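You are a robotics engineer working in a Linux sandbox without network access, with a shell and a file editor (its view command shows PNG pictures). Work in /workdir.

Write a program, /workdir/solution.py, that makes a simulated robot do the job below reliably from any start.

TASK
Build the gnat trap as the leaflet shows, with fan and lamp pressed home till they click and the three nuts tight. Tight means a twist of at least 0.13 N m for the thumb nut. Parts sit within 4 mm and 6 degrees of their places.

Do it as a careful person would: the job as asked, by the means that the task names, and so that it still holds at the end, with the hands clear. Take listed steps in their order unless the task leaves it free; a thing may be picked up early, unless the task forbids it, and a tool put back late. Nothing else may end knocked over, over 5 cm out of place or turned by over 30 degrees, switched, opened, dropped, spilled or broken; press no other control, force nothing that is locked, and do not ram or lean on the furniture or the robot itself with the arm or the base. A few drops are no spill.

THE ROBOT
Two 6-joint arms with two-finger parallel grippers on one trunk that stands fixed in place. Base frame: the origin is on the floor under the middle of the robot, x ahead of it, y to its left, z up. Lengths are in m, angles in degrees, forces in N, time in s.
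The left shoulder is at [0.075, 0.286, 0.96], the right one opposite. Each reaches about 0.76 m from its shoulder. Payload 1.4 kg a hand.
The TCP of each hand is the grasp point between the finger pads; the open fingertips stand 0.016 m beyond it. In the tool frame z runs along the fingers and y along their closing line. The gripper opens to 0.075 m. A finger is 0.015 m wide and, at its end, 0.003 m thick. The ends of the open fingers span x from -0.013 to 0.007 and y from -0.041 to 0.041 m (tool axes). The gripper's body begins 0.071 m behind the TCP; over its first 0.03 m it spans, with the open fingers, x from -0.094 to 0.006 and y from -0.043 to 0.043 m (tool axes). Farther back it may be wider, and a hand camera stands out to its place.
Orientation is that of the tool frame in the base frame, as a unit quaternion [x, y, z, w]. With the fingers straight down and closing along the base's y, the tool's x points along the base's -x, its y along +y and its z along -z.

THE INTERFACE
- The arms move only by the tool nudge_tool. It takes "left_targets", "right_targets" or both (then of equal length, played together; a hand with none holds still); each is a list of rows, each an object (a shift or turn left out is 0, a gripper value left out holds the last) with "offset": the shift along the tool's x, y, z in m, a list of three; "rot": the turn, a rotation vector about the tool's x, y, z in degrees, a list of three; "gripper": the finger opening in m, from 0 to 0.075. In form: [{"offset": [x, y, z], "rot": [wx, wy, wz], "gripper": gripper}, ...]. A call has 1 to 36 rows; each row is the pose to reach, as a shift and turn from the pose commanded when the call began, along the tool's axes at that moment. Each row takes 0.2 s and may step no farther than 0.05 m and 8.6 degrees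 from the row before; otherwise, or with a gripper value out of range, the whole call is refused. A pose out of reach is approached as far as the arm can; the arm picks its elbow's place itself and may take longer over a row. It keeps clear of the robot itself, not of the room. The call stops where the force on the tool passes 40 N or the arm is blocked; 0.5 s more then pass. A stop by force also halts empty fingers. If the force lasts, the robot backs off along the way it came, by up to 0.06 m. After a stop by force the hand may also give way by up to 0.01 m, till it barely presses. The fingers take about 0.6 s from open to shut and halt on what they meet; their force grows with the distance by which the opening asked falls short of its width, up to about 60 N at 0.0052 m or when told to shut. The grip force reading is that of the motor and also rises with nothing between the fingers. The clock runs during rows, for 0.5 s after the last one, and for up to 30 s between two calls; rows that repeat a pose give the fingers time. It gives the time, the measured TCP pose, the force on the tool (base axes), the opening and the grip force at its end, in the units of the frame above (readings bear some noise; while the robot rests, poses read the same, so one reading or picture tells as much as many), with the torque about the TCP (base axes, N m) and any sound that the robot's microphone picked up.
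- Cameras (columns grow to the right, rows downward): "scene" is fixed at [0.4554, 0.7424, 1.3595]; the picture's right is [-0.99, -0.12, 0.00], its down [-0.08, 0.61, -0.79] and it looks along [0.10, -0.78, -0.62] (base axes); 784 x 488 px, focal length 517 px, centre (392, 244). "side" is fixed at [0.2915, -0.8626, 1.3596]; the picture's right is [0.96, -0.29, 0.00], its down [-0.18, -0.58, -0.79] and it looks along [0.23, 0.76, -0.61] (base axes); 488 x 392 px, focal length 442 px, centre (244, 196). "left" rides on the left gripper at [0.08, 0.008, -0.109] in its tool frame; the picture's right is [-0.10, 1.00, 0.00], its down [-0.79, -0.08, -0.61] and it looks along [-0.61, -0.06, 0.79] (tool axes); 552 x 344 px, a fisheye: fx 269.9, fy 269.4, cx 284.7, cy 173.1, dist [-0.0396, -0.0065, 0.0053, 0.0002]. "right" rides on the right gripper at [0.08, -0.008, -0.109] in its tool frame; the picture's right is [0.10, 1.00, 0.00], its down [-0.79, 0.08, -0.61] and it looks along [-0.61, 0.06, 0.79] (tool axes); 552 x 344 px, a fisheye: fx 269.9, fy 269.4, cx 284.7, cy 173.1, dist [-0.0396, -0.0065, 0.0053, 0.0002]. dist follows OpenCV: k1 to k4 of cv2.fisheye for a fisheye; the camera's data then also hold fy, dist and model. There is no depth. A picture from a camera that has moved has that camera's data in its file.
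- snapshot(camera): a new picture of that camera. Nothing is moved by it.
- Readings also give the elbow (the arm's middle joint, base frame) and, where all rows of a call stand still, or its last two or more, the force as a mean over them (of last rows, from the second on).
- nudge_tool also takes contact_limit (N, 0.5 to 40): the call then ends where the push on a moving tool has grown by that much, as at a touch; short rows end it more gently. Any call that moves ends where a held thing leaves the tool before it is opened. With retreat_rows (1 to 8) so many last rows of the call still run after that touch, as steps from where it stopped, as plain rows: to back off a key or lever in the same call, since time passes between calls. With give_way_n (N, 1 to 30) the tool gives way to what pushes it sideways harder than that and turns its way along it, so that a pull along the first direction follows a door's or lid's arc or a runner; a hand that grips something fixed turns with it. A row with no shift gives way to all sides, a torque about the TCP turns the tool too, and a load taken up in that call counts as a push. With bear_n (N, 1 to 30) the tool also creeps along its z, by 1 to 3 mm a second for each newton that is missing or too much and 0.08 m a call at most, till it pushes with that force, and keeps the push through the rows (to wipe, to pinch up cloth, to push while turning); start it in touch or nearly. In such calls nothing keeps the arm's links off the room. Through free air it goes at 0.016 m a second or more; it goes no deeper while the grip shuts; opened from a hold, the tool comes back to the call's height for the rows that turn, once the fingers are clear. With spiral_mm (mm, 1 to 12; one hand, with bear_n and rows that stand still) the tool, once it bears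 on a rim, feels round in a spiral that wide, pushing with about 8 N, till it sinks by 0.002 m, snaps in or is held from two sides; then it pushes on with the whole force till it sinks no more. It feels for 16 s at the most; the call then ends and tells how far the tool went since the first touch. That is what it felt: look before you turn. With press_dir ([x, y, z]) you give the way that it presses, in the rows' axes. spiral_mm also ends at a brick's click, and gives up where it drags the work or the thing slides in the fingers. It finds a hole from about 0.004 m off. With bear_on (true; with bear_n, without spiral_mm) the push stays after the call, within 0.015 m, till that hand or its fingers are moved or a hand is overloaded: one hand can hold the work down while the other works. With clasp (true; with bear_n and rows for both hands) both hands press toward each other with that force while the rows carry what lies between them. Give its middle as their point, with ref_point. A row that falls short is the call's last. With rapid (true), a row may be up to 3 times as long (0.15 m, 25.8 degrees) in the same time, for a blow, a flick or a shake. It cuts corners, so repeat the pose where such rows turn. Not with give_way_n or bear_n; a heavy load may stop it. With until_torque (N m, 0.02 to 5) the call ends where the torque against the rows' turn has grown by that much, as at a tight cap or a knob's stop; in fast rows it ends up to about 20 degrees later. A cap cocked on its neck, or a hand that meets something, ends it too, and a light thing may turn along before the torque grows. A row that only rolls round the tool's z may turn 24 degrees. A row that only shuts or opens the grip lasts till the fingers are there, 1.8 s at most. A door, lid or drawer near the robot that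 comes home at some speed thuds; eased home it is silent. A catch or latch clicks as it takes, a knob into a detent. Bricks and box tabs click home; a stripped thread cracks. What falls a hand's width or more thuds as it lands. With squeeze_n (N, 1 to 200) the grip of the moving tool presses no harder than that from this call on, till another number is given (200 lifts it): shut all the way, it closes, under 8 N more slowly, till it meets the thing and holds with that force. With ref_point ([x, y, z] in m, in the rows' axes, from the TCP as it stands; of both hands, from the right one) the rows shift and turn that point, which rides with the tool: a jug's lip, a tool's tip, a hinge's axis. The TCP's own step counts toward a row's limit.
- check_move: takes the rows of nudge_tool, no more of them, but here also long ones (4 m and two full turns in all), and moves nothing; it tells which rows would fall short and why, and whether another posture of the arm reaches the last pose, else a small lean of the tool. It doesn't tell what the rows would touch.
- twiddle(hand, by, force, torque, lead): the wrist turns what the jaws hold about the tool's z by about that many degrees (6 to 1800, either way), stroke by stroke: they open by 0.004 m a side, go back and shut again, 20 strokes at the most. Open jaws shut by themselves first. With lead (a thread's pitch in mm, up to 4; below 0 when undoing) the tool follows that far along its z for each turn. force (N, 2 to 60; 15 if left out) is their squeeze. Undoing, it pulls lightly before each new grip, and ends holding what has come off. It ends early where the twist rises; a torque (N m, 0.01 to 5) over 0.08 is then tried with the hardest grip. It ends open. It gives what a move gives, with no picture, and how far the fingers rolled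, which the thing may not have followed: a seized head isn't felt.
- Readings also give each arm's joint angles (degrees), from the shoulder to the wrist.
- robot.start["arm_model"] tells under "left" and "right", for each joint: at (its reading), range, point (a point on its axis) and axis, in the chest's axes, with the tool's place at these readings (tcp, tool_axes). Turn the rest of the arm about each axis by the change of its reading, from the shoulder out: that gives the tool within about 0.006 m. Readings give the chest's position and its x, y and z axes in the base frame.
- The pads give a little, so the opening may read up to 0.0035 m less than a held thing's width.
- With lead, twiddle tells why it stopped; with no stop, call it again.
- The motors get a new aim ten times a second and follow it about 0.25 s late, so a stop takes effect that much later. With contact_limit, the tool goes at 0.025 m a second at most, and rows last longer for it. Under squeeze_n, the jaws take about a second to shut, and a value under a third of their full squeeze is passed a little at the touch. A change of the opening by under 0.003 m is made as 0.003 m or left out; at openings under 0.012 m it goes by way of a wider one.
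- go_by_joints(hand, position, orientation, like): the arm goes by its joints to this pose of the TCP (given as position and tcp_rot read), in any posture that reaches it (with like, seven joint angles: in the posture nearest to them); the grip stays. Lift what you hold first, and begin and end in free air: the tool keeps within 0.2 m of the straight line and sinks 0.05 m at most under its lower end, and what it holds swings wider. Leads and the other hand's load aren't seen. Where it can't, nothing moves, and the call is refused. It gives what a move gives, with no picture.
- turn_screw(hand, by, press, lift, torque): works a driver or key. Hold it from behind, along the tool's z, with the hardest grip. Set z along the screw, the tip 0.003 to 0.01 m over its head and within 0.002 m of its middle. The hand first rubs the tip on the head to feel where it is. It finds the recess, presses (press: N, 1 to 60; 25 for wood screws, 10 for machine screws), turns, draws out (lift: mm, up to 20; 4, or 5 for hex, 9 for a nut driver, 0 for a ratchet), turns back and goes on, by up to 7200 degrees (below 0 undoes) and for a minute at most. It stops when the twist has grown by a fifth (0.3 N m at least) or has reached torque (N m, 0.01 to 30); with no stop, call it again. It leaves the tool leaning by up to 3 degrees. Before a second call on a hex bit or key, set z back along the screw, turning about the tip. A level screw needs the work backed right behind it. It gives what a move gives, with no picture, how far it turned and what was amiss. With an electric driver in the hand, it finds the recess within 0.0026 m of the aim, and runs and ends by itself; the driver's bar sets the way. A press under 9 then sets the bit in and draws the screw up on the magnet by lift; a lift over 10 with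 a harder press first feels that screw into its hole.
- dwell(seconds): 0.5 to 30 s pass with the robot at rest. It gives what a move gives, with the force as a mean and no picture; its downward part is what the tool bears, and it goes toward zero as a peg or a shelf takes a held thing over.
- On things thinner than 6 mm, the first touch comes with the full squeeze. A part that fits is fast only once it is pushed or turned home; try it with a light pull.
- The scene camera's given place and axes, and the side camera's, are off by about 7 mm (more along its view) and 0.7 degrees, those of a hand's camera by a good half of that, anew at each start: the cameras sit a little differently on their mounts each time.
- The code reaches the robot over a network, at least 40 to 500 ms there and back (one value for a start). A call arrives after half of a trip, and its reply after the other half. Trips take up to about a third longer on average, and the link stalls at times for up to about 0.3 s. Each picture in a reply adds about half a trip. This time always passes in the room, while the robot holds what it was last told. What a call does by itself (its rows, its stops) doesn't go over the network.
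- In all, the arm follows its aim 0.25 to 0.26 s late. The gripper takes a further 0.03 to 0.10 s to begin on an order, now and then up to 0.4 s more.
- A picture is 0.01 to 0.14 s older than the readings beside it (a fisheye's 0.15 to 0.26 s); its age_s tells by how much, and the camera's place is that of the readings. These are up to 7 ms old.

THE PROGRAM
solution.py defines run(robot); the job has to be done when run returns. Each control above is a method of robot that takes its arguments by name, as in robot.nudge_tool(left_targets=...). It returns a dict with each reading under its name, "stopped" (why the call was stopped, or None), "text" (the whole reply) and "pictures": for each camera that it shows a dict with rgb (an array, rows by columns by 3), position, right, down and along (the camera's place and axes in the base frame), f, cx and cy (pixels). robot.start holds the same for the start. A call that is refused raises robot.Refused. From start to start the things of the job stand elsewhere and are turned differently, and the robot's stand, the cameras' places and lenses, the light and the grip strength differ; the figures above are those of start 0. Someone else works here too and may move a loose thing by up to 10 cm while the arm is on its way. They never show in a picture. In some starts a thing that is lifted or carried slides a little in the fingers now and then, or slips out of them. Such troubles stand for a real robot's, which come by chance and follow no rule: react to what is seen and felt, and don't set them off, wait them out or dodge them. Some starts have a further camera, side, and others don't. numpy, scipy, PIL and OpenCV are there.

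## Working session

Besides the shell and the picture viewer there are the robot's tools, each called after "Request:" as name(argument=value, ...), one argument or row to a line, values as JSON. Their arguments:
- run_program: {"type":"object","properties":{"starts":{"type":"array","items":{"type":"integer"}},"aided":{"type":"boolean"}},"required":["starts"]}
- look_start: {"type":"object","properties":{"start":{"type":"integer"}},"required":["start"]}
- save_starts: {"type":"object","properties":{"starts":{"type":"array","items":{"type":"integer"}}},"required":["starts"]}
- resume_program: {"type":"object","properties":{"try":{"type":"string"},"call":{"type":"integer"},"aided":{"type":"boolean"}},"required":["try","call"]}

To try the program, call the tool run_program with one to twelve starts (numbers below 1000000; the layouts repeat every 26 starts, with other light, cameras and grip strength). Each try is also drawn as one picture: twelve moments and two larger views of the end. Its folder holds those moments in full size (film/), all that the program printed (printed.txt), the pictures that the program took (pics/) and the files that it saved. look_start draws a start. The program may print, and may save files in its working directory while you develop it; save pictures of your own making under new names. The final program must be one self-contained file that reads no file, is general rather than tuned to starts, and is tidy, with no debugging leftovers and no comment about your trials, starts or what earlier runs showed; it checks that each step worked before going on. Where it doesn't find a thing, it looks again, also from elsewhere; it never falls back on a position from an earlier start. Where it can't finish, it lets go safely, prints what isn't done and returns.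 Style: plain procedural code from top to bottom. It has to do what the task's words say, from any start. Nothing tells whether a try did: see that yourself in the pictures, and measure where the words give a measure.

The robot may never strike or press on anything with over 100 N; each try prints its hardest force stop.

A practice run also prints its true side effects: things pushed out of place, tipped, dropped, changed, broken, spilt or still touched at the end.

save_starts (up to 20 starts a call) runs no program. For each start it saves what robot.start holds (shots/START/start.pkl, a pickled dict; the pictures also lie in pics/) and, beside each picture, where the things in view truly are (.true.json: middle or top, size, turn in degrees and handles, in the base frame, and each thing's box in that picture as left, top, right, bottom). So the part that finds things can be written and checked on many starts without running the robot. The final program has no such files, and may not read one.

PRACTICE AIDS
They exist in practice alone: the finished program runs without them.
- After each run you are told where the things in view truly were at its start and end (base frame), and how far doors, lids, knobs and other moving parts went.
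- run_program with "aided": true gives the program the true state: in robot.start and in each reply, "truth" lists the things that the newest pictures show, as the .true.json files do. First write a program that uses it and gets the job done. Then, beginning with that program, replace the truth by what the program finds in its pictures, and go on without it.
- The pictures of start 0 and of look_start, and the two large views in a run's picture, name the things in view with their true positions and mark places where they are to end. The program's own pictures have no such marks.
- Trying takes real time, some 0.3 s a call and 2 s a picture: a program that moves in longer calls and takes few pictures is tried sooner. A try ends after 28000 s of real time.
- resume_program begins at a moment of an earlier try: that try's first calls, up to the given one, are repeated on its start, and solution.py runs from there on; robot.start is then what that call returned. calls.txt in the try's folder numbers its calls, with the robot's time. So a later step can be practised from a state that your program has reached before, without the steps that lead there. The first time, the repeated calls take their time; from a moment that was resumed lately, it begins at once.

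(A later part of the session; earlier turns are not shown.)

```bash
cd /workdir; ls; ls src tmp; wc -l src/*.py
```

```text
lib
old1
pics
runs
shots
solution.py
src
start0
tmp
src:
a_arm.py
b_cal.py
c_shapes.py
d_see.py
e_find.py
f_know.py
g_plan.py
h_move.py
i_hold.py
j_task.py
k_run.py

tmp:
a.png
b.png
ba.py
ba2.py
boxfit.py
build.py
cal0.pkl
cal1.pkl
cal10.pkl
cal11.pkl
cal2.pkl
cal3.pkl
cal4.pkl
cal5.pkl
cal6.pkl
cal7.pkl
cal8.pkl
cal9.pkl
cams.pkl
cc.py
chk.py
dev.py
e.py
e1.py
e2.py
e3.py
ed.py
fail.pkl
feas.py
found0.pkl
found1.pkl
found10.pkl
found11.pkl
found2.pkl
found3.pkl
found4.pkl
found5.pkl
found6.pkl
found7.pkl
found8.pkl
found9.pkl
fr.py
fr2.py
fr3.py
g.pkl
g2.pkl
geo.py
geo1.py
geo2.py
geo3.py
hand.py
hooks.py
hp.py
jq.py
kfit.py
kin0.py
lg.sh
m1.txt
m2.txt
mask_left.png
mask_right.png
meas.py
mks0.py
mock.py
mock0.txt
mock1.txt
mock10.txt
mock2.txt
mock3.txt
mock4.txt
mock5.txt
mockextra.py
mont.py
o1
o2
ortho.py
ov.py
pl.py
q.py
q1.py
q2.py
q3.py
q4.py
rect.py
rv.py
s0
sheet.py
sheet0.png
sheet12.png
sheet18.png
sheet24.png
sheet6.png
st.py
stat.py
sv.py
t.py
t1.py
t2.py
t3.py
t4.py
t5.py
t6.py
truth.py
x.py
x1.py
x2.py
x3.py
x4.py
x5.py
x_chk.py
x_fric.py
zoom.py
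  119 src/a_arm.py
  145 src/b_cal.py
  159 src/c_shapes.py
  114 src/d_see.py
  205 src/e_find.py
  163 src/f_know.py
  126 src/g_plan.py
  203 src/h_move.py
  171 src/i_hold.py
  408 src/j_task.py
   68 src/k_run.py
 1881 total
```

```bash
cd /workdir; cat src/a_arm.py src/b_cal.py src/c_shapes.py
```

```text
"""Builds the gnat trap as its leaflet shows.

Lengths are in mm and angles in degrees. The world frame is the robot's base frame with z
counted from the table top; a pose is a 4 x 4 matrix.
"""
import copy
import itertools
import math
import re
from collections import Counter

import cv2
import numpy as np
from numpy.linalg import inv, norm
from scipy.spatial import ConvexHull
from scipy.spatial.distance import cdist
from scipy.spatial.transform import Rotation

# ------------------------------------------------------------------------------- geometry

X, Y, Z = range(3)


def shift(*offset):
    pose = np.eye(4)
    pose[:3, 3] = np.hstack(offset)
    return pose


def spin(axis, angle):
    pose = np.eye(4)
    i, j = (axis + 1) % 3, (axis + 2) % 3
    pose[i, i] = pose[j, j] = math.cos(math.radians(angle))
    pose[j, i] = math.sin(math.radians(angle))
    pose[i, j] = -pose[j, i]
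    return pose


def screw(step):
    """The pose for a shift and a rotation vector, given as six numbers."""
    pose = shift(step[:3])
    pose[:3, :3] = cv2.Rodrigues(np.radians(step[3:]))[0]
    return pose


def unscrew(pose):
    return np.r_[pose[:3, 3], Rotation.from_matrix(pose[:3, :3]).as_rotvec(degrees=True)]


def apply(pose, points):
    return np.asarray(points) @ pose[:3, :3].T + pose[:3, 3]


def unit(vectors):
    return vectors / (norm(vectors, axis=-1, keepdims=True) + 1e-12)


def bearing(vector):
    return math.degrees(math.atan2(vector[1], vector[0]))


def pointing(heading, pitch, roll=0):
    """Tool axes with the fingers raised by pitch from straight down, toward the heading."""
    return spin(Z, heading) @ spin(Y, -pitch) @ spin(X, roll) @ spin(Y, 180)


def between(start, end, step=20, turn=5):
    """Poses along the straight way from start to end, without the start."""
    way = unscrew(inv(start) @ end)
    count = max(1, math.ceil(max(norm(way[:3]) / step, norm(way[3:]) / turn)))
    return [start @ screw(way * (i + 1) / count) for i in range(count)]


# ------------------------------------------------------------------------------- the arms

TABLE = 720
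SIDE = {'left': 1, 'right': -1}
OTHER = {'left': 'right', 'right': 'left'}
SHOULDER = {hand: np.array([60, 300 * side, 960 - TABLE]) for hand, side in SIDE.items()}
LINKS = np.array([[20, 0, 0], [0, 0, 264], [245, 0, 60], [0, 0, -74], [-44, 0, -166.3]])
LOWEST = np.array([-148, -88, 14, -88, 2, -118])
HIGHEST = np.array([173, 118, 175, 88, 178, 118])


def chain(hand, q, stretch=(0, 0, 0)):
    """Poses of the shoulder, elbow, wrist pitch joint, wrist centre and tool."""
    side = SIDE[hand]
    turns = [spin(Z, -side * q[0]), spin(Y, q[1]), spin(Y, q[2] - 90), spin(Y, q[3] - 90),
             spin(X, side * (q[4] - 90)) @ spin(Z, side * q[5])]
    poses = [shift(SHOULDER[hand])]
    for turn, link, more in zip(turns, LINKS, (0, *stretch, 0)):
        poses.append(poses[-1] @ turn @ shift(link * (1 + more)))
    return poses[1:-1] + [poses[-1] @ spin(Y, 180)]


def joints_for(hand, pose):
    """Joint angles for a tool pose; the elbow's lies under its limit where the pose is too far."""
    side = SIDE[hand]
    wrist = apply(pose, LINKS[4]) - SHOULDER[hand]
    swing = bearing(wrist)
    axes = spin(Z, -swing) @ pose @ spin(Y, 180)
    tilt = math.atan2(axes[0, 2], axes[2, 2])
    out = math.hypot(*wrist[:2]) - 20 + 74 * math.sin(tilt)
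    up = wrist[2] + 74 * math.cos(tilt)
    span, upper, fore = math.hypot(out, up), 264, math.hypot(245, 60)
    bend = math.acos(max(-1, min(1, (span ** 2 - upper ** 2 - fore ** 2) / (2 * upper * fore))))
    lean = math.atan2(out, up) - math.atan2(fore * math.sin(bend), upper + fore * math.cos(bend))
    elbow, beyond = bend + math.atan2(60, 245), max(0, span - upper - fore) / 100
    return np.degrees([-side * math.radians(swing), lean, elbow - beyond, tilt + math.pi - lean - elbow,
                       math.pi / 2 - side * math.asin(max(-1, min(1, axes[1, 2]))),
                       side * math.atan2(axes[1, 0], axes[1, 1])])


def slack(q):
    """Degrees left to the nearest joint limit; 2.5 mm left to the full stretch count as one."""
    bend = math.radians(q[2] - LOWEST[2])
    return min(np.delete(q - LOWEST, 2).min(), (HIGHEST - q).min(), 26 * bend ** 2 if bend > 0 else 40 * bend)


# ------------------------------------------------------------------------------- true hand poses

# An arm's errors: joint offsets, joint flex under weight, the shoulder's pose, link lengths,
# the camera's mount, and the joints' play, which changes with every move.
OFFSET, FLEX, STAND, STRETCH = slice(0, 6), slice(6, 10), slice(10, 16), slice(16, 19)
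MOUNT, PLAY, ERRORS = slice(19, 25), slice(25, 31), 31
ERROR_SPREAD = np.r_[[2] * 6, 0.1, 0.15, 0.4, 0.4, 5, 5, 8, 0.8, 0.8, 0.1, 0.002, 0.002, 0.002,
                     3, 3, 3, 0.5, 0.5, 0.5, [0.12] * 6]
CAMERA = {hand: shift(79.7, 8 * side, -108.9) @ spin(Z, 5.6 * side) @ spin(Y, -37.72)
          @ spin(Z, 90) for hand, side in SIDE.items()}


def true_hand(hand, q, errors):
    """The tool's true pose at these joint readings."""
    *joints, tool = chain(hand, q)
    masses = [(1.4, (joints[0] + joints[1])[:3, 3] / 2), (1, (joints[1] + joints[2])[:3, 3] / 2),
              (0.5, joints[2][:3, 3]), (0.4, joints[3][:3, 3]), (0.7, apply(tool, [-35, 0, -110]))]
    axes = [joints[0][:3, Y]] * 3 + [joints[3][:3, X] * SIDE[hand]]
    q = q + errors[OFFSET] + errors[PLAY]
    for i, (joint, axis, first) in enumerate(zip(joints, axes, (0, 1, 3, 4))):
        lever = sum(mass * (place - joint[:3, 3]) for mass, place in masses[first:])
        q[i + 1] += errors[FLEX][i] * (lever[X] * axis[Y] - lever[Y] * axis[X]) / 100
    stand = shift(SHOULDER[hand]) @ screw(errors[STAND]) @ shift(-SHOULDER[hand])
    return stand @ chain(hand, q, errors[STRETCH])[-1]


def true_camera(hand, q, errors):
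    return true_hand(hand, q, errors) @ CAMERA[hand] @ screw(errors[MOUNT])


def sensitivity(place, hand, q, errors):
    """How the hand or camera moves in the world for a unit of each error."""
    back = inv(place(hand, q, errors))
    return np.array([unscrew(place(hand, q, errors + step) @ back)
                     for step in np.eye(ERRORS) * 1e-5]).T / 1e-5


def project(lens, points):
    """Pixels of points given in the camera's frame."""
    across = norm(points[..., :2], axis=-1, keepdims=True) + 1e-9
    angle = np.arctan2(across, points[..., 2:])
    angle = angle * np.polyval([*lens['dist'][::-1], 1], np.minimum(angle, 1.4) ** 2)
    return points[..., :2] / across * angle * [lens['f'], lens['fy']] + [lens['cx'], lens['cy']]


def rays(lens, pixels):
    flat = (pixels - [lens['cx'], lens['cy']]) / [lens['f'], lens['fy']]
    angle = bent = norm(flat, axis=-1, keepdims=True)
    for _ in range(6):
        angle = bent / np.polyval([*lens['dist'][::-1], 1], angle ** 2)
    return np.concatenate([unit(flat) * np.sin(angle), np.cos(angle)], -1)


def features(view, pixels):
    """Rays and looks of the features in a picture that is resampled at these pixels."""
    pixels = pixels.astype(np.float32)
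    grey = cv2.remap(view['rgb'].mean(2), pixels, None, cv2.INTER_CUBIC)
    grey = cv2.GaussianBlur(grey, (0, 0), 0.7) - cv2.GaussianBlur(grey, (0, 0), 8)
    grey = 128 + 50 * grey / np.sqrt(cv2.GaussianBlur(grey ** 2, (0, 0), 8) + 4)
    sift = cv2.SIFT_create(1500, contrastThreshold=0.005, enable_precise_upscale=True)
    points, looks = sift.detectAndCompute(grey.clip(0, 255).astype(np.uint8),
                                          cv2.remap(view['free'], pixels, None, cv2.INTER_NEAREST))
    spots = cv2.remap(pixels, np.float32([[point.pt for point in points]]), None, cv2.INTER_LINEAR)
    return rays(view, spots[0].astype(float)), np.sqrt(looks / looks.sum(1, keepdims=True))


def table_grid(step, height=0):
    along, across = np.arange(220, 860, step), np.arange(-750, 750, step)
    return np.dstack(np.broadcast_arrays(along[:, None], across, height))


def feature_matches(views):
    """For all matched features: the two views' numbers and the two rays."""
    matches = []
    for flatten in (False, True):
        found = []
        for i, view in enumerate(views):
            if flatten:
                table = apply(inv(view['pose']), table_grid(1.25))
                pixels = np.where(norm(table, axis=2, keepdims=True) < 520, project(view, table), -9)
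            else:
                pixels = np.dstack(np.indices(view['free'].shape)[::-1])
            ray, looks = features(view, pixels)
            for j, (other_ray, other_looks) in enumerate(found):
                unlike = 1 - looks @ other_looks.T
                best = unlike.argmin(1)
                first, second = np.partition(unlike, 1, axis=1)[:, :2].T
                good = (unlike.argmin(0)[best] == np.arange(len(best))) & (first < 0.6 * second)
                matches += [(i, j, a, b) for a, b in zip(ray[good], other_ray[best[good]])]
            found.append((ray, looks))
    return [np.array(column) for column in zip(*matches)]


def mismatch(eye_a, ray_a, eye_b, ray_b):
    """In pixels: by how much two rays miss each other, and how far they meet off the table."""
    normal_a, normal_b = np.cross(eye_a - eye_b, ray_a), np.cross(eye_a - eye_b, ray_b)
    miss = (normal_a * ray_b).sum(1) / np.sqrt((normal_a ** 2 + normal_b ** 2).sum(1))
    down_a, down_b = np.maximum(-ray_a[:, 2:], 0.05), np.maximum(-ray_b[:, 2:], 0.05)
    apart = eye_a + ray_a * eye_a[:, 2:] / down_a - eye_b - ray_b * eye_b[:, 2:] / down_b
    along = (apart * unit(np.cross(normal_a, [0, 0, 1]))).sum(1)
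    off = along / np.hypot(eye_a[:, 2:] / down_a ** 2, eye_b[:, 2:] / down_b ** 2)[:, 0]
    return 270 * np.r_[miss, np.where(np.minimum(down_a, down_b)[:, 0] > 0.4, off, 1)]


def calibrate(views):
    """Finds both arms' errors from features seen in several views, and each view's pose.

    Gives the errors, their covariance and the places of the features that agree.
    """
    first, second, ray_a, ray_b = feature_matches(views)
    spread = np.r_[ERROR_SPREAD, ERROR_SPREAD, np.tile(ERROR_SPREAD[PLAY], len(views))]
    slots = [np.r_[np.arange(PLAY.start) + ERRORS * (view['hand'] == 'right'),
                   np.arange(6) + 2 * ERRORS + 6 * i] for i, view in enumerate(views)]
    errors, rows = np.zeros(len(spread)), np.arange(2 * len(first))
    for turn, width in enumerate(np.r_[np.geomspace(25, 0.6, 18), [0.6] * 6]):
        if turn % 6 == 0:
            effect = np.zeros((len(views), 6, len(spread)))
            for view, slot, block in zip(views, slots, effect):
                block[:, slot] = sensitivity(true_camera, view['hand'], view['q'], errors[slot])
        for view, slot in zip(views, slots):
            view['pose'] = true_camera(view['hand'], view['q'], errors[slot])
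        poses = np.array([view['pose'] for view in views])

        def seen(number, ray, step=np.zeros(6)):
            moved = (screw(step) @ poses)[number]
            return moved[:, :3, 3], np.einsum('nij,nj->ni', moved[:, :3, :3], ray)

        a, b = seen(first, ray_a), seen(second, ray_b)
        miss = mismatch(*a, *b)
        slope = np.zeros((len(rows), len(views), 6))
        for k, step in enumerate(np.eye(6) * 1e-4):
            slope[rows, np.tile(first, 2), k] = mismatch(*seen(first, ray_a, step), *b) - miss
            slope[rows, np.tile(second, 2), k] = mismatch(*a, *seen(second, ray_b, step)) - miss
        weight = 1 / (1 + (miss / width) ** 2) ** 2
        weight[len(first):] *= weight[:len(first)] * 0.5
        slope = slope.reshape(len(rows), -1) / 1e-4
        weighted, flat = slope.T * weight / (0.3 + width ** 2), effect.reshape(-1, len(spread))
        covariance = inv(flat.T @ (weighted @ slope) @ flat + np.diag(spread ** -2.0))
        errors -= covariance @ (flat.T @ (weighted @ miss) + errors / spread ** 2)
    normal = np.cross(a[1], b[1])
    depth = (np.cross(b[0] - a[0], b[1]) * normal).sum(1) / (normal ** 2).sum(1)
    points = (a[0] + a[1] * depth[:, None])[(weight[:len(first)] > 0.2) & (norm(normal, axis=1) > 0.15)]
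    return errors[:2 * ERRORS], covariance[:2 * ERRORS, :2 * ERRORS], points


# ------------------------------------------------------------------------------- shapes

UP = np.array([0.0, 0, 1])
ROD_RING, ROD_TOP = 64, 175
WOOD, GREEN, GREY, BLACK, YELLOW, ORANGE, BLUE, VIOLET, GRASS, UNSEEN = range(10)
BLUNT, SIDES, SHARP = range(3)


def steps(low, high, step):
    return np.linspace(low, high, max(2, math.ceil((high - low) / step) + 1))


def circle(radius, step):
    """Directions round the z axis that lie about a step apart at this radius."""
    angle = np.linspace(0, 2 * math.pi, max(6, int(2 * math.pi * radius / step)), endpoint=False)
    return np.c_[np.cos(angle), np.sin(angle), 0 * angle]


def lattice(xs, ys, zs):
    return np.stack(np.meshgrid(xs, ys, zs, indexing='ij'), -1).reshape(-1, 3).astype(float)


def shape(tubes=(), boxes=(), hulls=(), lines=(), fold=0):
    """A solid that stands on its origin and repeats after a turn by fold (0: any turn).

    A tube is (distance from the axis, inner radius, outer radius, bottom, top, colour, which
    of its edges show); off the axis there are three of it. A box is (xs, ys, zs, colour).
    """
    tubes = np.array([(*apply(spin(Z, angle), [ring, 0, 0])[:2], *rest) for ring, *rest in tubes
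                      for angle in ((0, 120, 240) if ring else (0,))]).reshape(-1, 8)
    skin, hulls, lines = [np.zeros((0, 4))], list(hulls), list(lines)
    for x, y, inner, outer, bottom, top, colour, _ in tubes:
        for radius in steps(inner, outer, 6):
            for z in steps(bottom, top, 4) if radius == outer or 0 < inner == radius else (bottom, top):
                skin.append(np.insert(circle(radius, 5) * radius + [x, y, z], 3, colour, axis=1))
    for *sides, colour in boxes:
        hulls.append(lattice(*sides))
        skin.append(np.insert(lattice(*[steps(*side, 6) for side in sides]), 3, colour, axis=1))
        lines += [(a, b) for a in hulls[-1] for b in hulls[-1] if (a == b).sum() == 2 and (a < b).any()]
    skin = np.vstack(skin)
    corners = np.vstack([skin[:, :3]] + hulls)
    return {'tubes': tubes, 'lines': np.array(lines, float), 'fold': fold,
            'skin': skin[:, :3], 'paint': skin[:, 3].astype(int),
            'corners': corners[ConvexHull(corners).vertices], 'bounds': (corners.min(0), corners.max(0)),
            'hulls': [np.unique(ConvexHull(hull).equations.round(6), axis=0) for hull in hulls]}


def path(*points):
    return list(zip(points, points[1:]))


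BLADE = [(8, -4.6), (27.7, -9.6), (32.2, -7.2), (32.2, 7.2), (27.7, 9.6), (8, 4.6)]
BLADES = [[apply(spin(Z, 72 * i) @ shift(0, 0, 4.2) @ spin(X, 17), np.insert(BLADE, 2, face, axis=1))
           for face in (0.6, -0.7)] for i in range(5)]
SHAPES = {
    'base': shape([(0, 0, 82, 0, 23, GREEN, SHARP), (0, 42.5, 45.6, 24, 30, GREEN, SHARP),
                   (ROD_RING, 0, 3, 24, ROD_TOP, UNSEEN, SHARP)], fold=120),
    'roof': shape([(0, 0, 88, 0, 5, GREEN, SHARP), (0, 0, 38, 5, 10, GREEN, BLUNT),
                   (0, 0, 10.5, 12, 28, BLACK, SHARP), (0, 0, 12, 28, 33, BLACK, SHARP),
                   (ROD_RING, 0, 3.6, 0, 5, UNSEEN, SHARP)], fold=120),
    'duct': shape([(0, 38, 41, 0, 34, GREEN, SHARP), (0, 0, 11.6, 0, 11, UNSEEN, SHARP),
                   (0, 0, 1.5, 11, 20, UNSEEN, BLUNT), (ROD_RING, 3.6, 10, 0, 6, GREEN, SHARP),
                   (49, 0, 8, 0, 6, GREEN, BLUNT)], fold=120),
    'rack': shape([], [((-52, 52), (-75, 75), (0, 10), ORANGE)], fold=180),
    'block': shape([(0, 0, 7, 0, 20, UNSEEN, SHARP)], [((-25, 25), (-30, 30), (0, 20), ORANGE)], fold=180),
    'leaflet': shape([], [((0, 40), (-235, 235), (0, 320), UNSEEN)]),
    'grid': shape([(0, 37.8, 46, 0, 9, GREY, SHARP), (0, 6.9, 13, 9, 24, GREY, SHARP),
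                   (0, 13, 37.8, 7, 9, UNSEEN, BLUNT)]),
    'cup': shape([(0, 38, 41, 0, 40, GREY, SHARP), (0, 13.2, 16.6, 4, 10.5, GREY, SHARP),
                  (0, 0, 38, 0, 4, GREY, BLUNT)]),
    'rotor': shape([(0, 0, 7.7, 0, 19.5, BLUE, SHARP), (0, 8, 28, 3, 5, BLUE, BLUNT),
                    (0, 8, 32, 1, 7, UNSEEN, BLUNT)], hulls=[np.vstack(faces) for faces in BLADES],
                   lines=[line for top, _ in BLADES for line in path(*top)], fold=72),
    'lamp': shape([(0, 0, 10, 21, 40, VIOLET, SIDES), (0, 0, 6, 40, 45, VIOLET, BLUNT),
                   (0, 0, 11, 13, 21, UNSEEN, SHARP), (0, 0, 6, 0, 13, YELLOW, SHARP)]),
    'lure': shape([(0, 0, 12.5, 0, 24, YELLOW, SHARP)]),
    'nut': shape([(0, 3.3, 11, 0, 12, YELLOW, SHARP)]),
    'long': shape([(0, 3.4, 8, 0, 88, BLACK, SHARP)]),
    'short': shape([(0, 3.4, 8, 0, 44, GREY, SHARP)]),
}
# The discs only stand for the blades' colour and bulk; they hide nothing.
SHAPES['rotor']['tubes'] = SHAPES['rotor']['tubes'][:1]

# A finger, from its pad outward; its sections are (far edge, thickness, z).
SECTIONS = [(-4, 2.6, 16), (-21, 5.1, 0), (-35, 7.7, -14), (-55, 16, -32), (-92, 22, -46), (-92, 24, -70)]
FINGER = shape(hulls=[np.vstack([lattice((x, 6.5), (0, y), [z]) for x, y, z in SECTIONS[i:j]])
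                      for i, j in ((0, 2), (1, 3), (2, 4), (3, 6))],
               lines=path((6, 2.9, 12), (6, 5.1, 0), (6, 7.7, -14), (6, 21, -45))
               + path((-6, 0.6, 14), (-21, 0.9, 0), (-40, 2.4, -20)))
PALM = shape(hulls=[lattice((-94, 7), (-43, 43), (-86, -59)),
                    np.vstack([circle(31, 24) * 31 + [-44, 0, z] for z in (-80, -197)]),
                    lattice((-15, 20), (-8, 8), (-126, -114))])
STALK = shape(hulls=[lattice((20, 80), (-12, 12), (-126, -114)),
                     np.vstack([lattice([x], (-22, 22), [z]) for x, z in
                                ((72, -104), (90, -101), (104, -122), (90, -138), (72, -136))])])


def hand_bodies(pose, gap):
    finger = shift(0, gap / 2, 0)
    return [(FINGER, pose @ finger), (FINGER, pose @ np.diag([1, -1, 1, 1]) @ finger),
            (PALM, pose), (STALK, pose)]


def distance(solid, points):
    """How far each point lies outside the solid, at least."""
    tubes = solid['tubes']
    radial = norm(points[:, None, :2] - tubes[:, :2], axis=2)
    across = np.maximum(radial - tubes[:, 3], np.where(tubes[:, 2] > 0, tubes[:, 2] - radial, -99))
    along = np.maximum(tubes[:, 4] - points[:, 2:], points[:, 2:] - tubes[:, 5])
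    faces = [(planes[:, :3] @ points.T + planes[:, 3:]).max(0) for planes in solid['hulls']]
    return np.vstack([np.maximum(across, along).T] + faces).min(0)


def blocked(solid, points, eye, margin):
    """Whether the solid, grown by the margin, lies between each point and the eye."""
    way = eye - points + 1e-9
    x, y, inner, outer, bottom, top = solid['tubes'].T[:6, :, None]
    ends = (np.array([bottom - margin, top + margin]) - points[:, Z]) / way[:, Z]
    enter, leave = ends.min(0).clip(0, 1), ends.max(0).clip(0, 1)
    x, y = points[:, X] - x, points[:, Y] - y
    nearest = -(x * way[:, X] + y * way[:, Y]) / (way[:, :2] ** 2).sum(1)
    radial = [np.hypot(x + at * way[:, X], y + at * way[:, Y])
              for at in (enter, leave, nearest.clip(enter, leave))]
    hit = ((enter < leave) & (radial[2] < outer + margin)
           & (np.maximum(*radial[:2]) > inner - margin)).any(0)
    for planes in solid['hulls']:
        rate = planes[:, :3] @ way.T + 1e-12
        at = (margin - planes[:, 3:] - planes[:, :3] @ points.T) / rate
        hit |= np.where(rate < 0, at, 0).max(0).clip(0) < np.where(rate > 0, at, 1).min(0).clip(max=1)
    return hit


def hidden(bodies, points, eye, margin):
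    hit = np.zeros(len(points), bool)
    for solid, pose in bodies:
        hit |= blocked(solid, apply(inv(pose), points), apply(inv(pose), eye), margin)
    return hit


def outline(solid, eye):
    """Points on the edges that show from the eye, with their tangents and outward directions."""
    edges = []
    for x, y, inner, outer, bottom, top, _, shows in solid['tubes'][solid['tubes'][:, 7] != BLUNT]:
        step = norm(eye - [x, y, (bottom + top) / 2]) / 90
        for radius, sign in ((outer, 1), (inner, -1))[:1 + (inner > 0)] if shows == SHARP else ():
            radial = circle(radius, max(step, math.sqrt(step * radius / 5)))
            edges += [(radial * radius + [x, y, z], np.cross(UP, radial), sign * radial + up * UP)
                      for z, up in ((bottom, -1), (top, 1))]
        away = norm(eye[:2] - [x, y])
        for side in (-1, 1) if away > outer and top - bottom > 7 else ():
            radial = spin(Z, bearing(eye[:2] - [x, y]) + side * math.degrees(math.acos(outer / away)))[:3, X]
            heights = steps(bottom + 1.5, top - 1.5, step ** 2 * 90 / away)
            edges.append((radial * outer + [x, y, 0] + np.outer(heights, UP), UP, radial))
    for a, b in solid['lines']:
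        count = math.ceil(norm(b - a) / norm(eye - a) * 70)
        edges.append((a + np.outer(np.arange(count) + 0.5, b - a) / count, unit(b - a), 0))
    return [np.vstack(column) for column in zip(*[np.broadcast_arrays(*edge) for edge in edges])]
```

```bash
cd /workdir; cat src/d_see.py src/e_find.py
```

```text
# ------------------------------------------------------------------------------- fitting shapes to pictures

RANDOM = np.random.default_rng(0)


def sample(image, pixels, method=cv2.INTER_LINEAR, outside=0):
    """The image's values at pixels of any array shape."""
    flat = pixels.reshape(-1, 2).astype(np.float32)
    padded = np.pad(flat, ((0, 1024 - len(flat) % 1024), (0, 0))).reshape(-1, 1024, 2)
    values = cv2.remap(image, padded, None, method, borderValue=outside)
    return values.reshape(-1, *image.shape[2:])[:len(flat)].reshape(pixels.shape[:-1] + image.shape[2:])


def prepare(view, margin):
    """Adds to a picture its colour gradients and the mask of what its own hand leaves free."""
    height, width = view['rgb'].shape[:2]
    ray = rays(view, np.dstack(np.meshgrid(np.arange(1, width, 3), np.arange(1, height, 3))))
    covered = hidden(view['own'], apply(view['pose'], ray.reshape(-1, 3) * 400), view['pose'][:3, 3], margin)
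    free = ~covered.reshape(ray.shape[:2]) & (ray[..., Z] > 0.53)
    view['free'] = np.pad(free.repeat(3, 0).repeat(3, 1)[2:height - 2, 2:width - 2], 2).astype(np.uint8)
    smooth = cv2.GaussianBlur(np.sqrt(view['rgb'] + np.float32(20)), (0, 0), 0.6)
    view['slopes'] = [cv2.Scharr(smooth, -1, dx, 1 - dx, scale=1 / 32) for dx in (1, 0)]


def contrast(view, pixels, normals):
    """How strongly the picture changes along the normals, and not across them."""
    gx, gy = [sample(slope, pixels, cv2.INTER_CUBIC) for slope in view['slopes']]
    nx, ny = normals[..., :1], normals[..., 1:]
    return norm(gx * nx + gy * ny, axis=-1) - 0.5 * norm(gy * nx - gx * ny, axis=-1)


def in_picture(view, points):
    seen = apply(inv(view['pose']), points)
    pixels = project(view, seen)
    return pixels, (sample(view['free'], pixels, cv2.INTER_NEAREST) > 0) & (seen[..., Z] > 0)


def visible_edges(view, solid, pose, others):
    """The solid's edge points that the view shows, as pixels with their normals, with how far
    they move for a small move of the solid, and how far for a swelling of it."""
    eye = view['pose'][:3, 3]
    points, tangents, outward = outline(solid, apply(inv(pose), eye))
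    placed = apply(pose, points)
    shown = in_picture(view, placed)[1] & ~blocked(solid, points, apply(inv(pose), eye), -0.1)
    shown[shown] = ~hidden(others, placed[shown], eye, 0.8)
    points, tangents, outward = points[shown], tangents[shown], outward[shown]
    to_camera = inv(view['pose']) @ pose
    pixels = project(view, apply(to_camera, points))
    rate = np.stack([project(view, apply(to_camera, points + step)) - pixels
                     for step in np.eye(3) * 0.01], -1) / 0.01
    normals = unit(np.einsum('nij,nj->ni', rate, tangents))[:, ::-1] * [-1, 1]
    motion = np.concatenate([rate, np.radians(np.cross(points[:, None], rate))], -1)
    swell = np.einsum('ni,nij,nj->n', normals, rate, outward) / norm(rate[:, 0], axis=1)
    return pixels, normals, motion, swell


def sharpness(solid, pose, views, others):
    """How well, from 0 to 1, the solid's edges fall on edges in the views; near a half where few show."""
    found = np.hstack([[], *[contrast(view, *visible_edges(view, solid, pose, others)[:2]) for view in views]])
    return 0.5 + (np.tanh(found.clip(0) / 0.35) - 0.5).sum() / max(25, len(found))


def fit(solid, pose, spread, views, others):
    """Fits a solid to the edges in the views, given the covariance of its pose about its own axes.

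    Gives the information matrix and vector of the measured move, the share of edge points that
    found an edge, and their number.
    """
    def edges(move):
        return [(view, *visible_edges(view, solid, pose @ screw(move), others)) for view in views]

    move, seen = np.zeros(6), edges(np.zeros(6))
    count = sum(len(pixels) for _, pixels, *_ in seen)
    if count < 10:
        return np.zeros((6, 6)), move, 0, 0
    values, vectors = np.linalg.eigh(spread)
    root, best = vectors * np.sqrt(values.clip(0)), np.zeros(6)
    doubt = max(np.abs(motion @ root).max(initial=0) for *_, motion, _ in seen)
    for width in [width for width in (1.3, 0.5, 0.2) if width * doubt > 0.7]:
        trials = np.vstack([best, best + width * RANDOM.normal(size=(500, 6))])
        scores, every = [], slice(None, None, math.ceil(count / 130))
        for view, pixels, normals, motion, _ in seen:
            moved = pixels[every] + np.tensordot(trials @ root.T, motion[every], (1, 2))
            scores.append(np.tanh(contrast(view, moved, normals[every]).clip(0) / 0.35))
        best = trials[np.argmax(min(count, 60) * np.hstack(scores).mean(1) - 0.4 * (trials ** 2).sum(1))]
        move = root @ best
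    offsets = np.arange(-2.5, 2.6, 0.25)
    for width in (1.5, 1, 0.7):
        rows, misses, strengths = [], [], []
        for view, pixels, normals, motion, swell in edges(move) if move.any() else seen:
            profile = contrast(view, pixels[:, None] + offsets[:, None] * normals[:, None], normals[:, None])
            left, middle, right = profile[:, :-2], profile[:, 1:-1], profile[:, 2:]
            peaks = np.tanh(middle / 0.35) * ((middle > left) & (middle >= right) & (middle > 0.05))
            peak = np.arange(len(pixels)), (peaks / (1 + (offsets[1:-1] / width) ** 2)).argmax(1)
            vertex = (left - right) / np.minimum(left + right - 2 * middle, -1e-9) / 2
            misses.append(offsets[1:-1][peak[1]] + 0.25 * vertex[peak].clip(-1, 1))
            rows.append(np.c_[np.einsum('ni,nij->nj', normals, motion), swell])
            strengths.append(peaks[peak])
        rows, misses, strengths = np.vstack(rows), np.hstack(misses), np.hstack(strengths)
        left_over = misses
        for _ in range(3):
            weights = strengths / (1 + (left_over / width) ** 2) ** 2
            weighted = rows.T * weights / (0.45 ** 2 * max(1, weights.sum() / 25 / len(views)))
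            matrix, vector = weighted @ rows, weighted @ (misses + rows[:, :6] @ move)
            swelling = matrix[6] / (matrix[6, 6] + 0.4 ** -2)
            matrix, vector = matrix - np.outer(swelling, matrix[6]), vector - swelling * vector[6]
            better = spread @ np.linalg.solve(np.eye(6) + matrix[:6, :6] @ spread, vector[:6])
            swollen = (vector[6] - matrix[6, :6] @ better) * 0.4 ** 2
            left_over = misses - rows @ np.r_[better - move, swollen]
        move = better
    support = np.sum((strengths > 0.3) & (np.abs(left_over) < 0.9)) / max(1, len(misses))
    return matrix[:6, :6], vector[:6], support, len(misses)


# ------------------------------------------------------------------------------- finding things

# Each colour's tone beside that of the table: log red/green, log blue/yellow, log brightness.
TONES = np.array([(0, 0, -0.1), (-0.16, -0.12, -0.5), (-0.04, 0.1, 0.1), (-0.03, 0.08, -1.1),
                  (0.13, -0.75, 0), (0.2, -0.35, 0.1), (-0.4, 0.65, -0.1), (0.25, 0.6, 0),
                  (-0.08, -0.33, -0.3)])
LEVELS = np.r_[1, 4:24:4, 24:200:8]
CELL = 3
RACK = (52, 75)
SIZES = [('trap', 'roof', 'duct', 'rack'), ('block', 'grid', 'cup', 'rotor'),
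         ('lamp', 'lure', 'nut', 'long', 'short')]
KINDS = [kind for size in SIZES for kind in size] + ['nut', 'long', 'short'] * 2
SPACERS = ('short', 'long')
REVERSIBLE = (*SPACERS, 'nut')


def tones(view):
    red, green, blue = np.log(cv2.GaussianBlur(view['rgb'] + np.float32(8), (0, 0), 1)).transpose(2, 0, 1)
    return np.dstack([red - green, blue - (red + green) / 2, (red + green + blue) / 3])


def table_tone(views):
    found = []
    for view in views:
        pixels, shown = in_picture(view, lattice(steps(400, 700, 9), steps(-500, 500, 9), [0]))
        found.append(sample(tones(view), pixels[shown]))
    return np.median(np.vstack(found), 0)


def paint(view, table):
    """Names each pixel's colour, given the table's tone in this camera."""
    tone = tones(view) - table.astype(np.float32)
    wooden = (norm(tone[..., :2] * [2, 1], axis=2) < 0.03) & (view['free'] > 0)
    if wooden.sum() > 3000:
        tone[..., 2] -= np.median(tone[wooden, 2])
    unlike = [(((tone - colour) * np.float32([2, 1, 0.13])) ** 2).sum(2) for colour in TONES.astype(np.float32)]
    view['colours'] = np.argmin(unlike, 0).astype(np.uint8)


def colour_votes(views):
    """For each colour and each cell of the space over the table, the percentage of views that see it there."""
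    layers = []
    for height in LEVELS:
        cells = table_grid(CELL, height)
        votes = np.zeros((UNSEEN, *cells.shape[:2]))
        for view in views:
            near = np.nonzero(norm(cells - view['pose'][:3, 3], axis=2) < 560)
            pixels, shown = in_picture(view, cells[near])
            votes[(sample(view['colours'], pixels, cv2.INTER_NEAREST), *near)] += shown
        layers.append(np.uint8(100 * votes / (votes.sum(0) + 0.2)))
    return np.stack(layers, 1)


def lies(pose):
    return pose[Z, Z] < 0.5


def postures(kind):
    """The ways in which the kind may rest on the table, each as a list of turned poses."""
    solid = SHAPES[kind]
    ways = [[spin(Z, angle) for angle in range(0, solid['fold'] if kind in ('duct', 'rack', 'block') else 1, 12)]]
    if kind in ('lamp', 'short', 'long', 'lure'):
        radius, _, length = solid['skin'].max(0)
        ways.append([spin(Z, angle) @ shift(-length / 2, 0, radius) @ spin(Y, 90)
                     for angle in range(0, 360 if kind == 'lamp' else 180, 15)])
    return ways


def tumbles(kind):
    """The ways in which the kind may rest on other things: for each height, a list of tilted poses."""
    solid = SHAPES[kind]
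    tilts = [spin(Z, angle) @ spin(Y, tilt) @ shift(0, 0, -solid['bounds'][1][Z] / 2) for tilt in (0, 15, 30, 50, 70, 90)
             for angle in range(0, 360, 30 if tilt > 15 else 60 if tilt else 360)]
    return [[shift(0, 0, height - apply(pose, solid['corners'])[:, Z].min()) @ pose for pose in tilts]
            for height in range(0, 170, 8)]


def colour_matches(kind, poses, votes, taken):
    """Poses in the free cells where the kind's colours fill its shape and end there, best first."""
    solid = SHAPES[kind]
    skin, colours = [solid[key][solid['paint'] != UNSEEN] for key in ('skin', 'paint')]
    padded = np.pad(votes, ((0, 0), (0, 0), (40, 40), (40, 40)))

    def share(points, colours):
        probes = RANDOM.permutation(np.flatnonzero(points[:, Z] > 1))[:120]
        levels = np.abs(points[probes, 2:] - LEVELS).argmin(1)
        cells = zip(colours[probes], levels, np.rint(points[probes, :2] / CELL + 40).astype(int))
        return sum((padded[colour, level, i:, j:][:len(taken), :taken.shape[1]] for colour, level, (i, j) in cells),
                   np.uint16(0)) / np.float32(100 * len(probes))

    def score(pose):
        points = apply(pose, skin)
        edges = ConvexHull(points[:, :2]).equations
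        depth = points[:, :2] @ edges[:, :2].T + edges[:, 2]
        halo, rim = points + edges[depth.argmax(1)] * [9, 9, 0], depth.max(1) > -2
        return share(points, colours) - share(halo[rim], colours[rim])

    scores = np.array([score(pose) for pose in poses])
    best = np.where(taken, 0, scores.max(0))
    peaks = np.argwhere((best == cv2.dilate(best, np.ones((13, 13)))) & (best > 0.05))
    return sorted([(best[i, j], shift(table_grid(CELL)[i, j]) @ poses[scores[:, i, j].argmax()])
                   for i, j in peaks], key=lambda match: -match[0])


def resting_spread(pose, slide, turn, rock=1):
    """The covariance, about its own axes, of a thing that may have slid and turned on the table."""
    axes = np.kron(np.eye(2), pose[:3, :3])
    tilt = 0.05 if pose[Z, Z] > 0.9 else 1.5
    return axes.T @ np.diag([slide, slide, rock * (0.2 + tilt / 2), rock * tilt, rock * tilt, turn]) ** 2 @ axes


def settle(kind, pose, views, others, tumbled=False):
    """Brings a rough pose onto the edges in the views; also gives the share that found an edge."""
    solid = SHAPES[kind]
    views = sorted([view for view in views if in_picture(view, apply(pose, solid['skin'][::7]))[1].mean() > 0.3],
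                   key=lambda view: norm((view['pose'] - pose)[:3, 3]))[:6]
    for slide in (8, 2, 1):
        if slide == 2 and kind in ('trap', 'roof', 'duct', 'rotor'):
            pose = max((pose @ spin(Z, angle) for angle in np.arange(-0.5, 0.5, 0.025) * solid['fold']),
                       key=lambda turned: sharpness(solid, turned, views, others))
        spread = np.eye(6) * (1 + slide) ** 2 if tumbled else resting_spread(pose, slide, 1 + slide)
        matrix, vector, support, count = fit(solid, pose, spread, views, others)
        pose = pose @ screw(spread @ np.linalg.solve(np.eye(6) + matrix @ spread, vector))
    return pose, support * count / (count + 10)


def search(kinds, views, known, hints):
    """Finds things of these kinds beside the known ones, by their colours and at the hinted poses.
    Known things, hints and finds are each a kind with a pose."""
    def wanted(kind):
        return [other for other, _ in found].count(kind) < kinds.count(kind)

    def take(kind, pose):
        apart = [norm(apply(place, SHAPES[other]['skin'].mean(0)) - apply(pose, SHAPES[kind]['skin'].mean(0)))
                 for other, place in found if other != 'rack']
        if wanted(kind) and min(apart, default=99) > (15 if kind in SIZES[-1] else 40):
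            found.append((kind, pose))

    def off_rack(points):
        racks = [pose for kind, pose in found if kind == 'rack'] or [shift(0, 0, 0)]
        return (np.abs(apply(inv(racks[0]), points)[..., :2]) - RACK).max(-1)

    votes, cells, found = colour_votes(views), table_grid(CELL), []
    for size in SIZES:
        bodies, doubtful = [(SHAPES[kind], pose) for kind, pose in known + found], []
        taken = np.uint8(np.hypot(cells[..., X] - 60, np.abs(cells[..., Y]) - 300) > 770)
        for kind, pose in known + found:
            if kind != 'rack' and pose[Z, 3] < 20:
                corners = (apply(pose, SHAPES[kind]['skin']) - cells[0, 0])[:, 1::-1] / CELL
                cv2.fillConvexPoly(taken, cv2.convexHull(np.int32(np.rint(corners))), 1)
        if size is SIZES[-1]:
            # Against the orange rack, grey looks like wood.
            votes[GREY] += votes[WOOD] * (off_rack(cells) < 0)
        for kind in filter(wanted, size):
            trials = [(0.45, pose) for other, pose in hints if other == kind]
            matches = [match for poses in postures(kind) for match in colour_matches(kind, poses, votes, taken)]
            for score, pose in sorted(matches, key=lambda match: -match[0])[:4 + 10 * kinds.count(kind)]:
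                off = off_rack(pose[:3, 3])
                trials += [(score, pose)] * int(off > -9) + [(score, shift(0, 0, 10) @ pose)] * int(off < 9)
            for score, pose in trials:
                if wanted(kind):
                    pose, support = settle(kind, pose, views, bodies)
                    # The gaps between the planks look much like lying spacers.
                    score = support + score / 3 - 0.1 * (kind in SPACERS and lies(pose))
                    note('  find', kind, score, pose[:3, 3], pose[Z, Z]) if score > 0.55 else 0
                    if score > 0.85:
                        take(kind, pose)
                    elif score > 0.68:
                        doubtful.append((score, kind, pose))
        for _, kind, pose in sorted(doubtful, key=lambda find: -find[0]):
            take(kind, pose)
    for kind in filter(wanted, GRIPS):
        for pose in strays(kind, votes, views, [(SHAPES[other], place) for other, place in known + found]):
            take(kind, pose)
    return found


def strays(kind, votes, views, others):
    """The poses of parts of a kind that have fallen onto other things, best first."""
    def apart(pose):
        skin = apply(pose, SHAPES[kind]['skin'][::3])
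        return np.mean(np.min([distance(solid, apply(inv(place), skin)) for solid, place in others], 0) < -2) < 0.06

    nowhere = np.zeros(votes.shape[2:], bool)
    matches = sorted([match for poses in tumbles(kind) for match in colour_matches(kind, poses, votes, nowhere)[:12]],
                     key=lambda match: -match[0])
    trials = itertools.islice(filter(apart, [pose for _, pose in matches]), 30)
    fits = sorted([settle(kind, pose, views, others, True) for pose in trials], key=lambda found: -found[1])
    note('  stray', kind, *[(round(support, 2), pose[:3, 3].round(), pose[:3, Z].round(2).tolist(), apart(pose)) for pose, support in fits[:5]])
    return [pose for pose, support in fits if support > 0.6 and apart(pose)]


def leaflet_pose(points):
    """The pose of the leaning board on which most features above the far table lie."""
    points = points[(np.abs(points - [850, 0, 170]) < [200, 650, 150]).all(1)]
    triples = RANDOM.choice(points, (500, 3))
    normals = unit(np.cross(triples[:, 1] - triples[:, 0], triples[:, 2] - triples[:, 0]))
    on = ((np.abs(np.einsum('tpi,ti->tp', points - triples[:, :1], normals)) < 3)
          & (np.abs(np.abs(normals[:, 2:]) - 0.5) < 0.2))
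    best = on.sum(1).argmax()
    back = normals[best] * np.sign(normals[best, X])
    pose = spin(Z, bearing(back)) @ spin(Y, -math.degrees(math.asin(back[Z])))
    low, high = np.percentile(apply(inv(pose), points[on[best]]), (1, 99), axis=0)
    pose = pose @ shift((low + high) / 2)
    return pose @ shift(0, 0, -pose[Z, 3] / pose[Z, Z])
```

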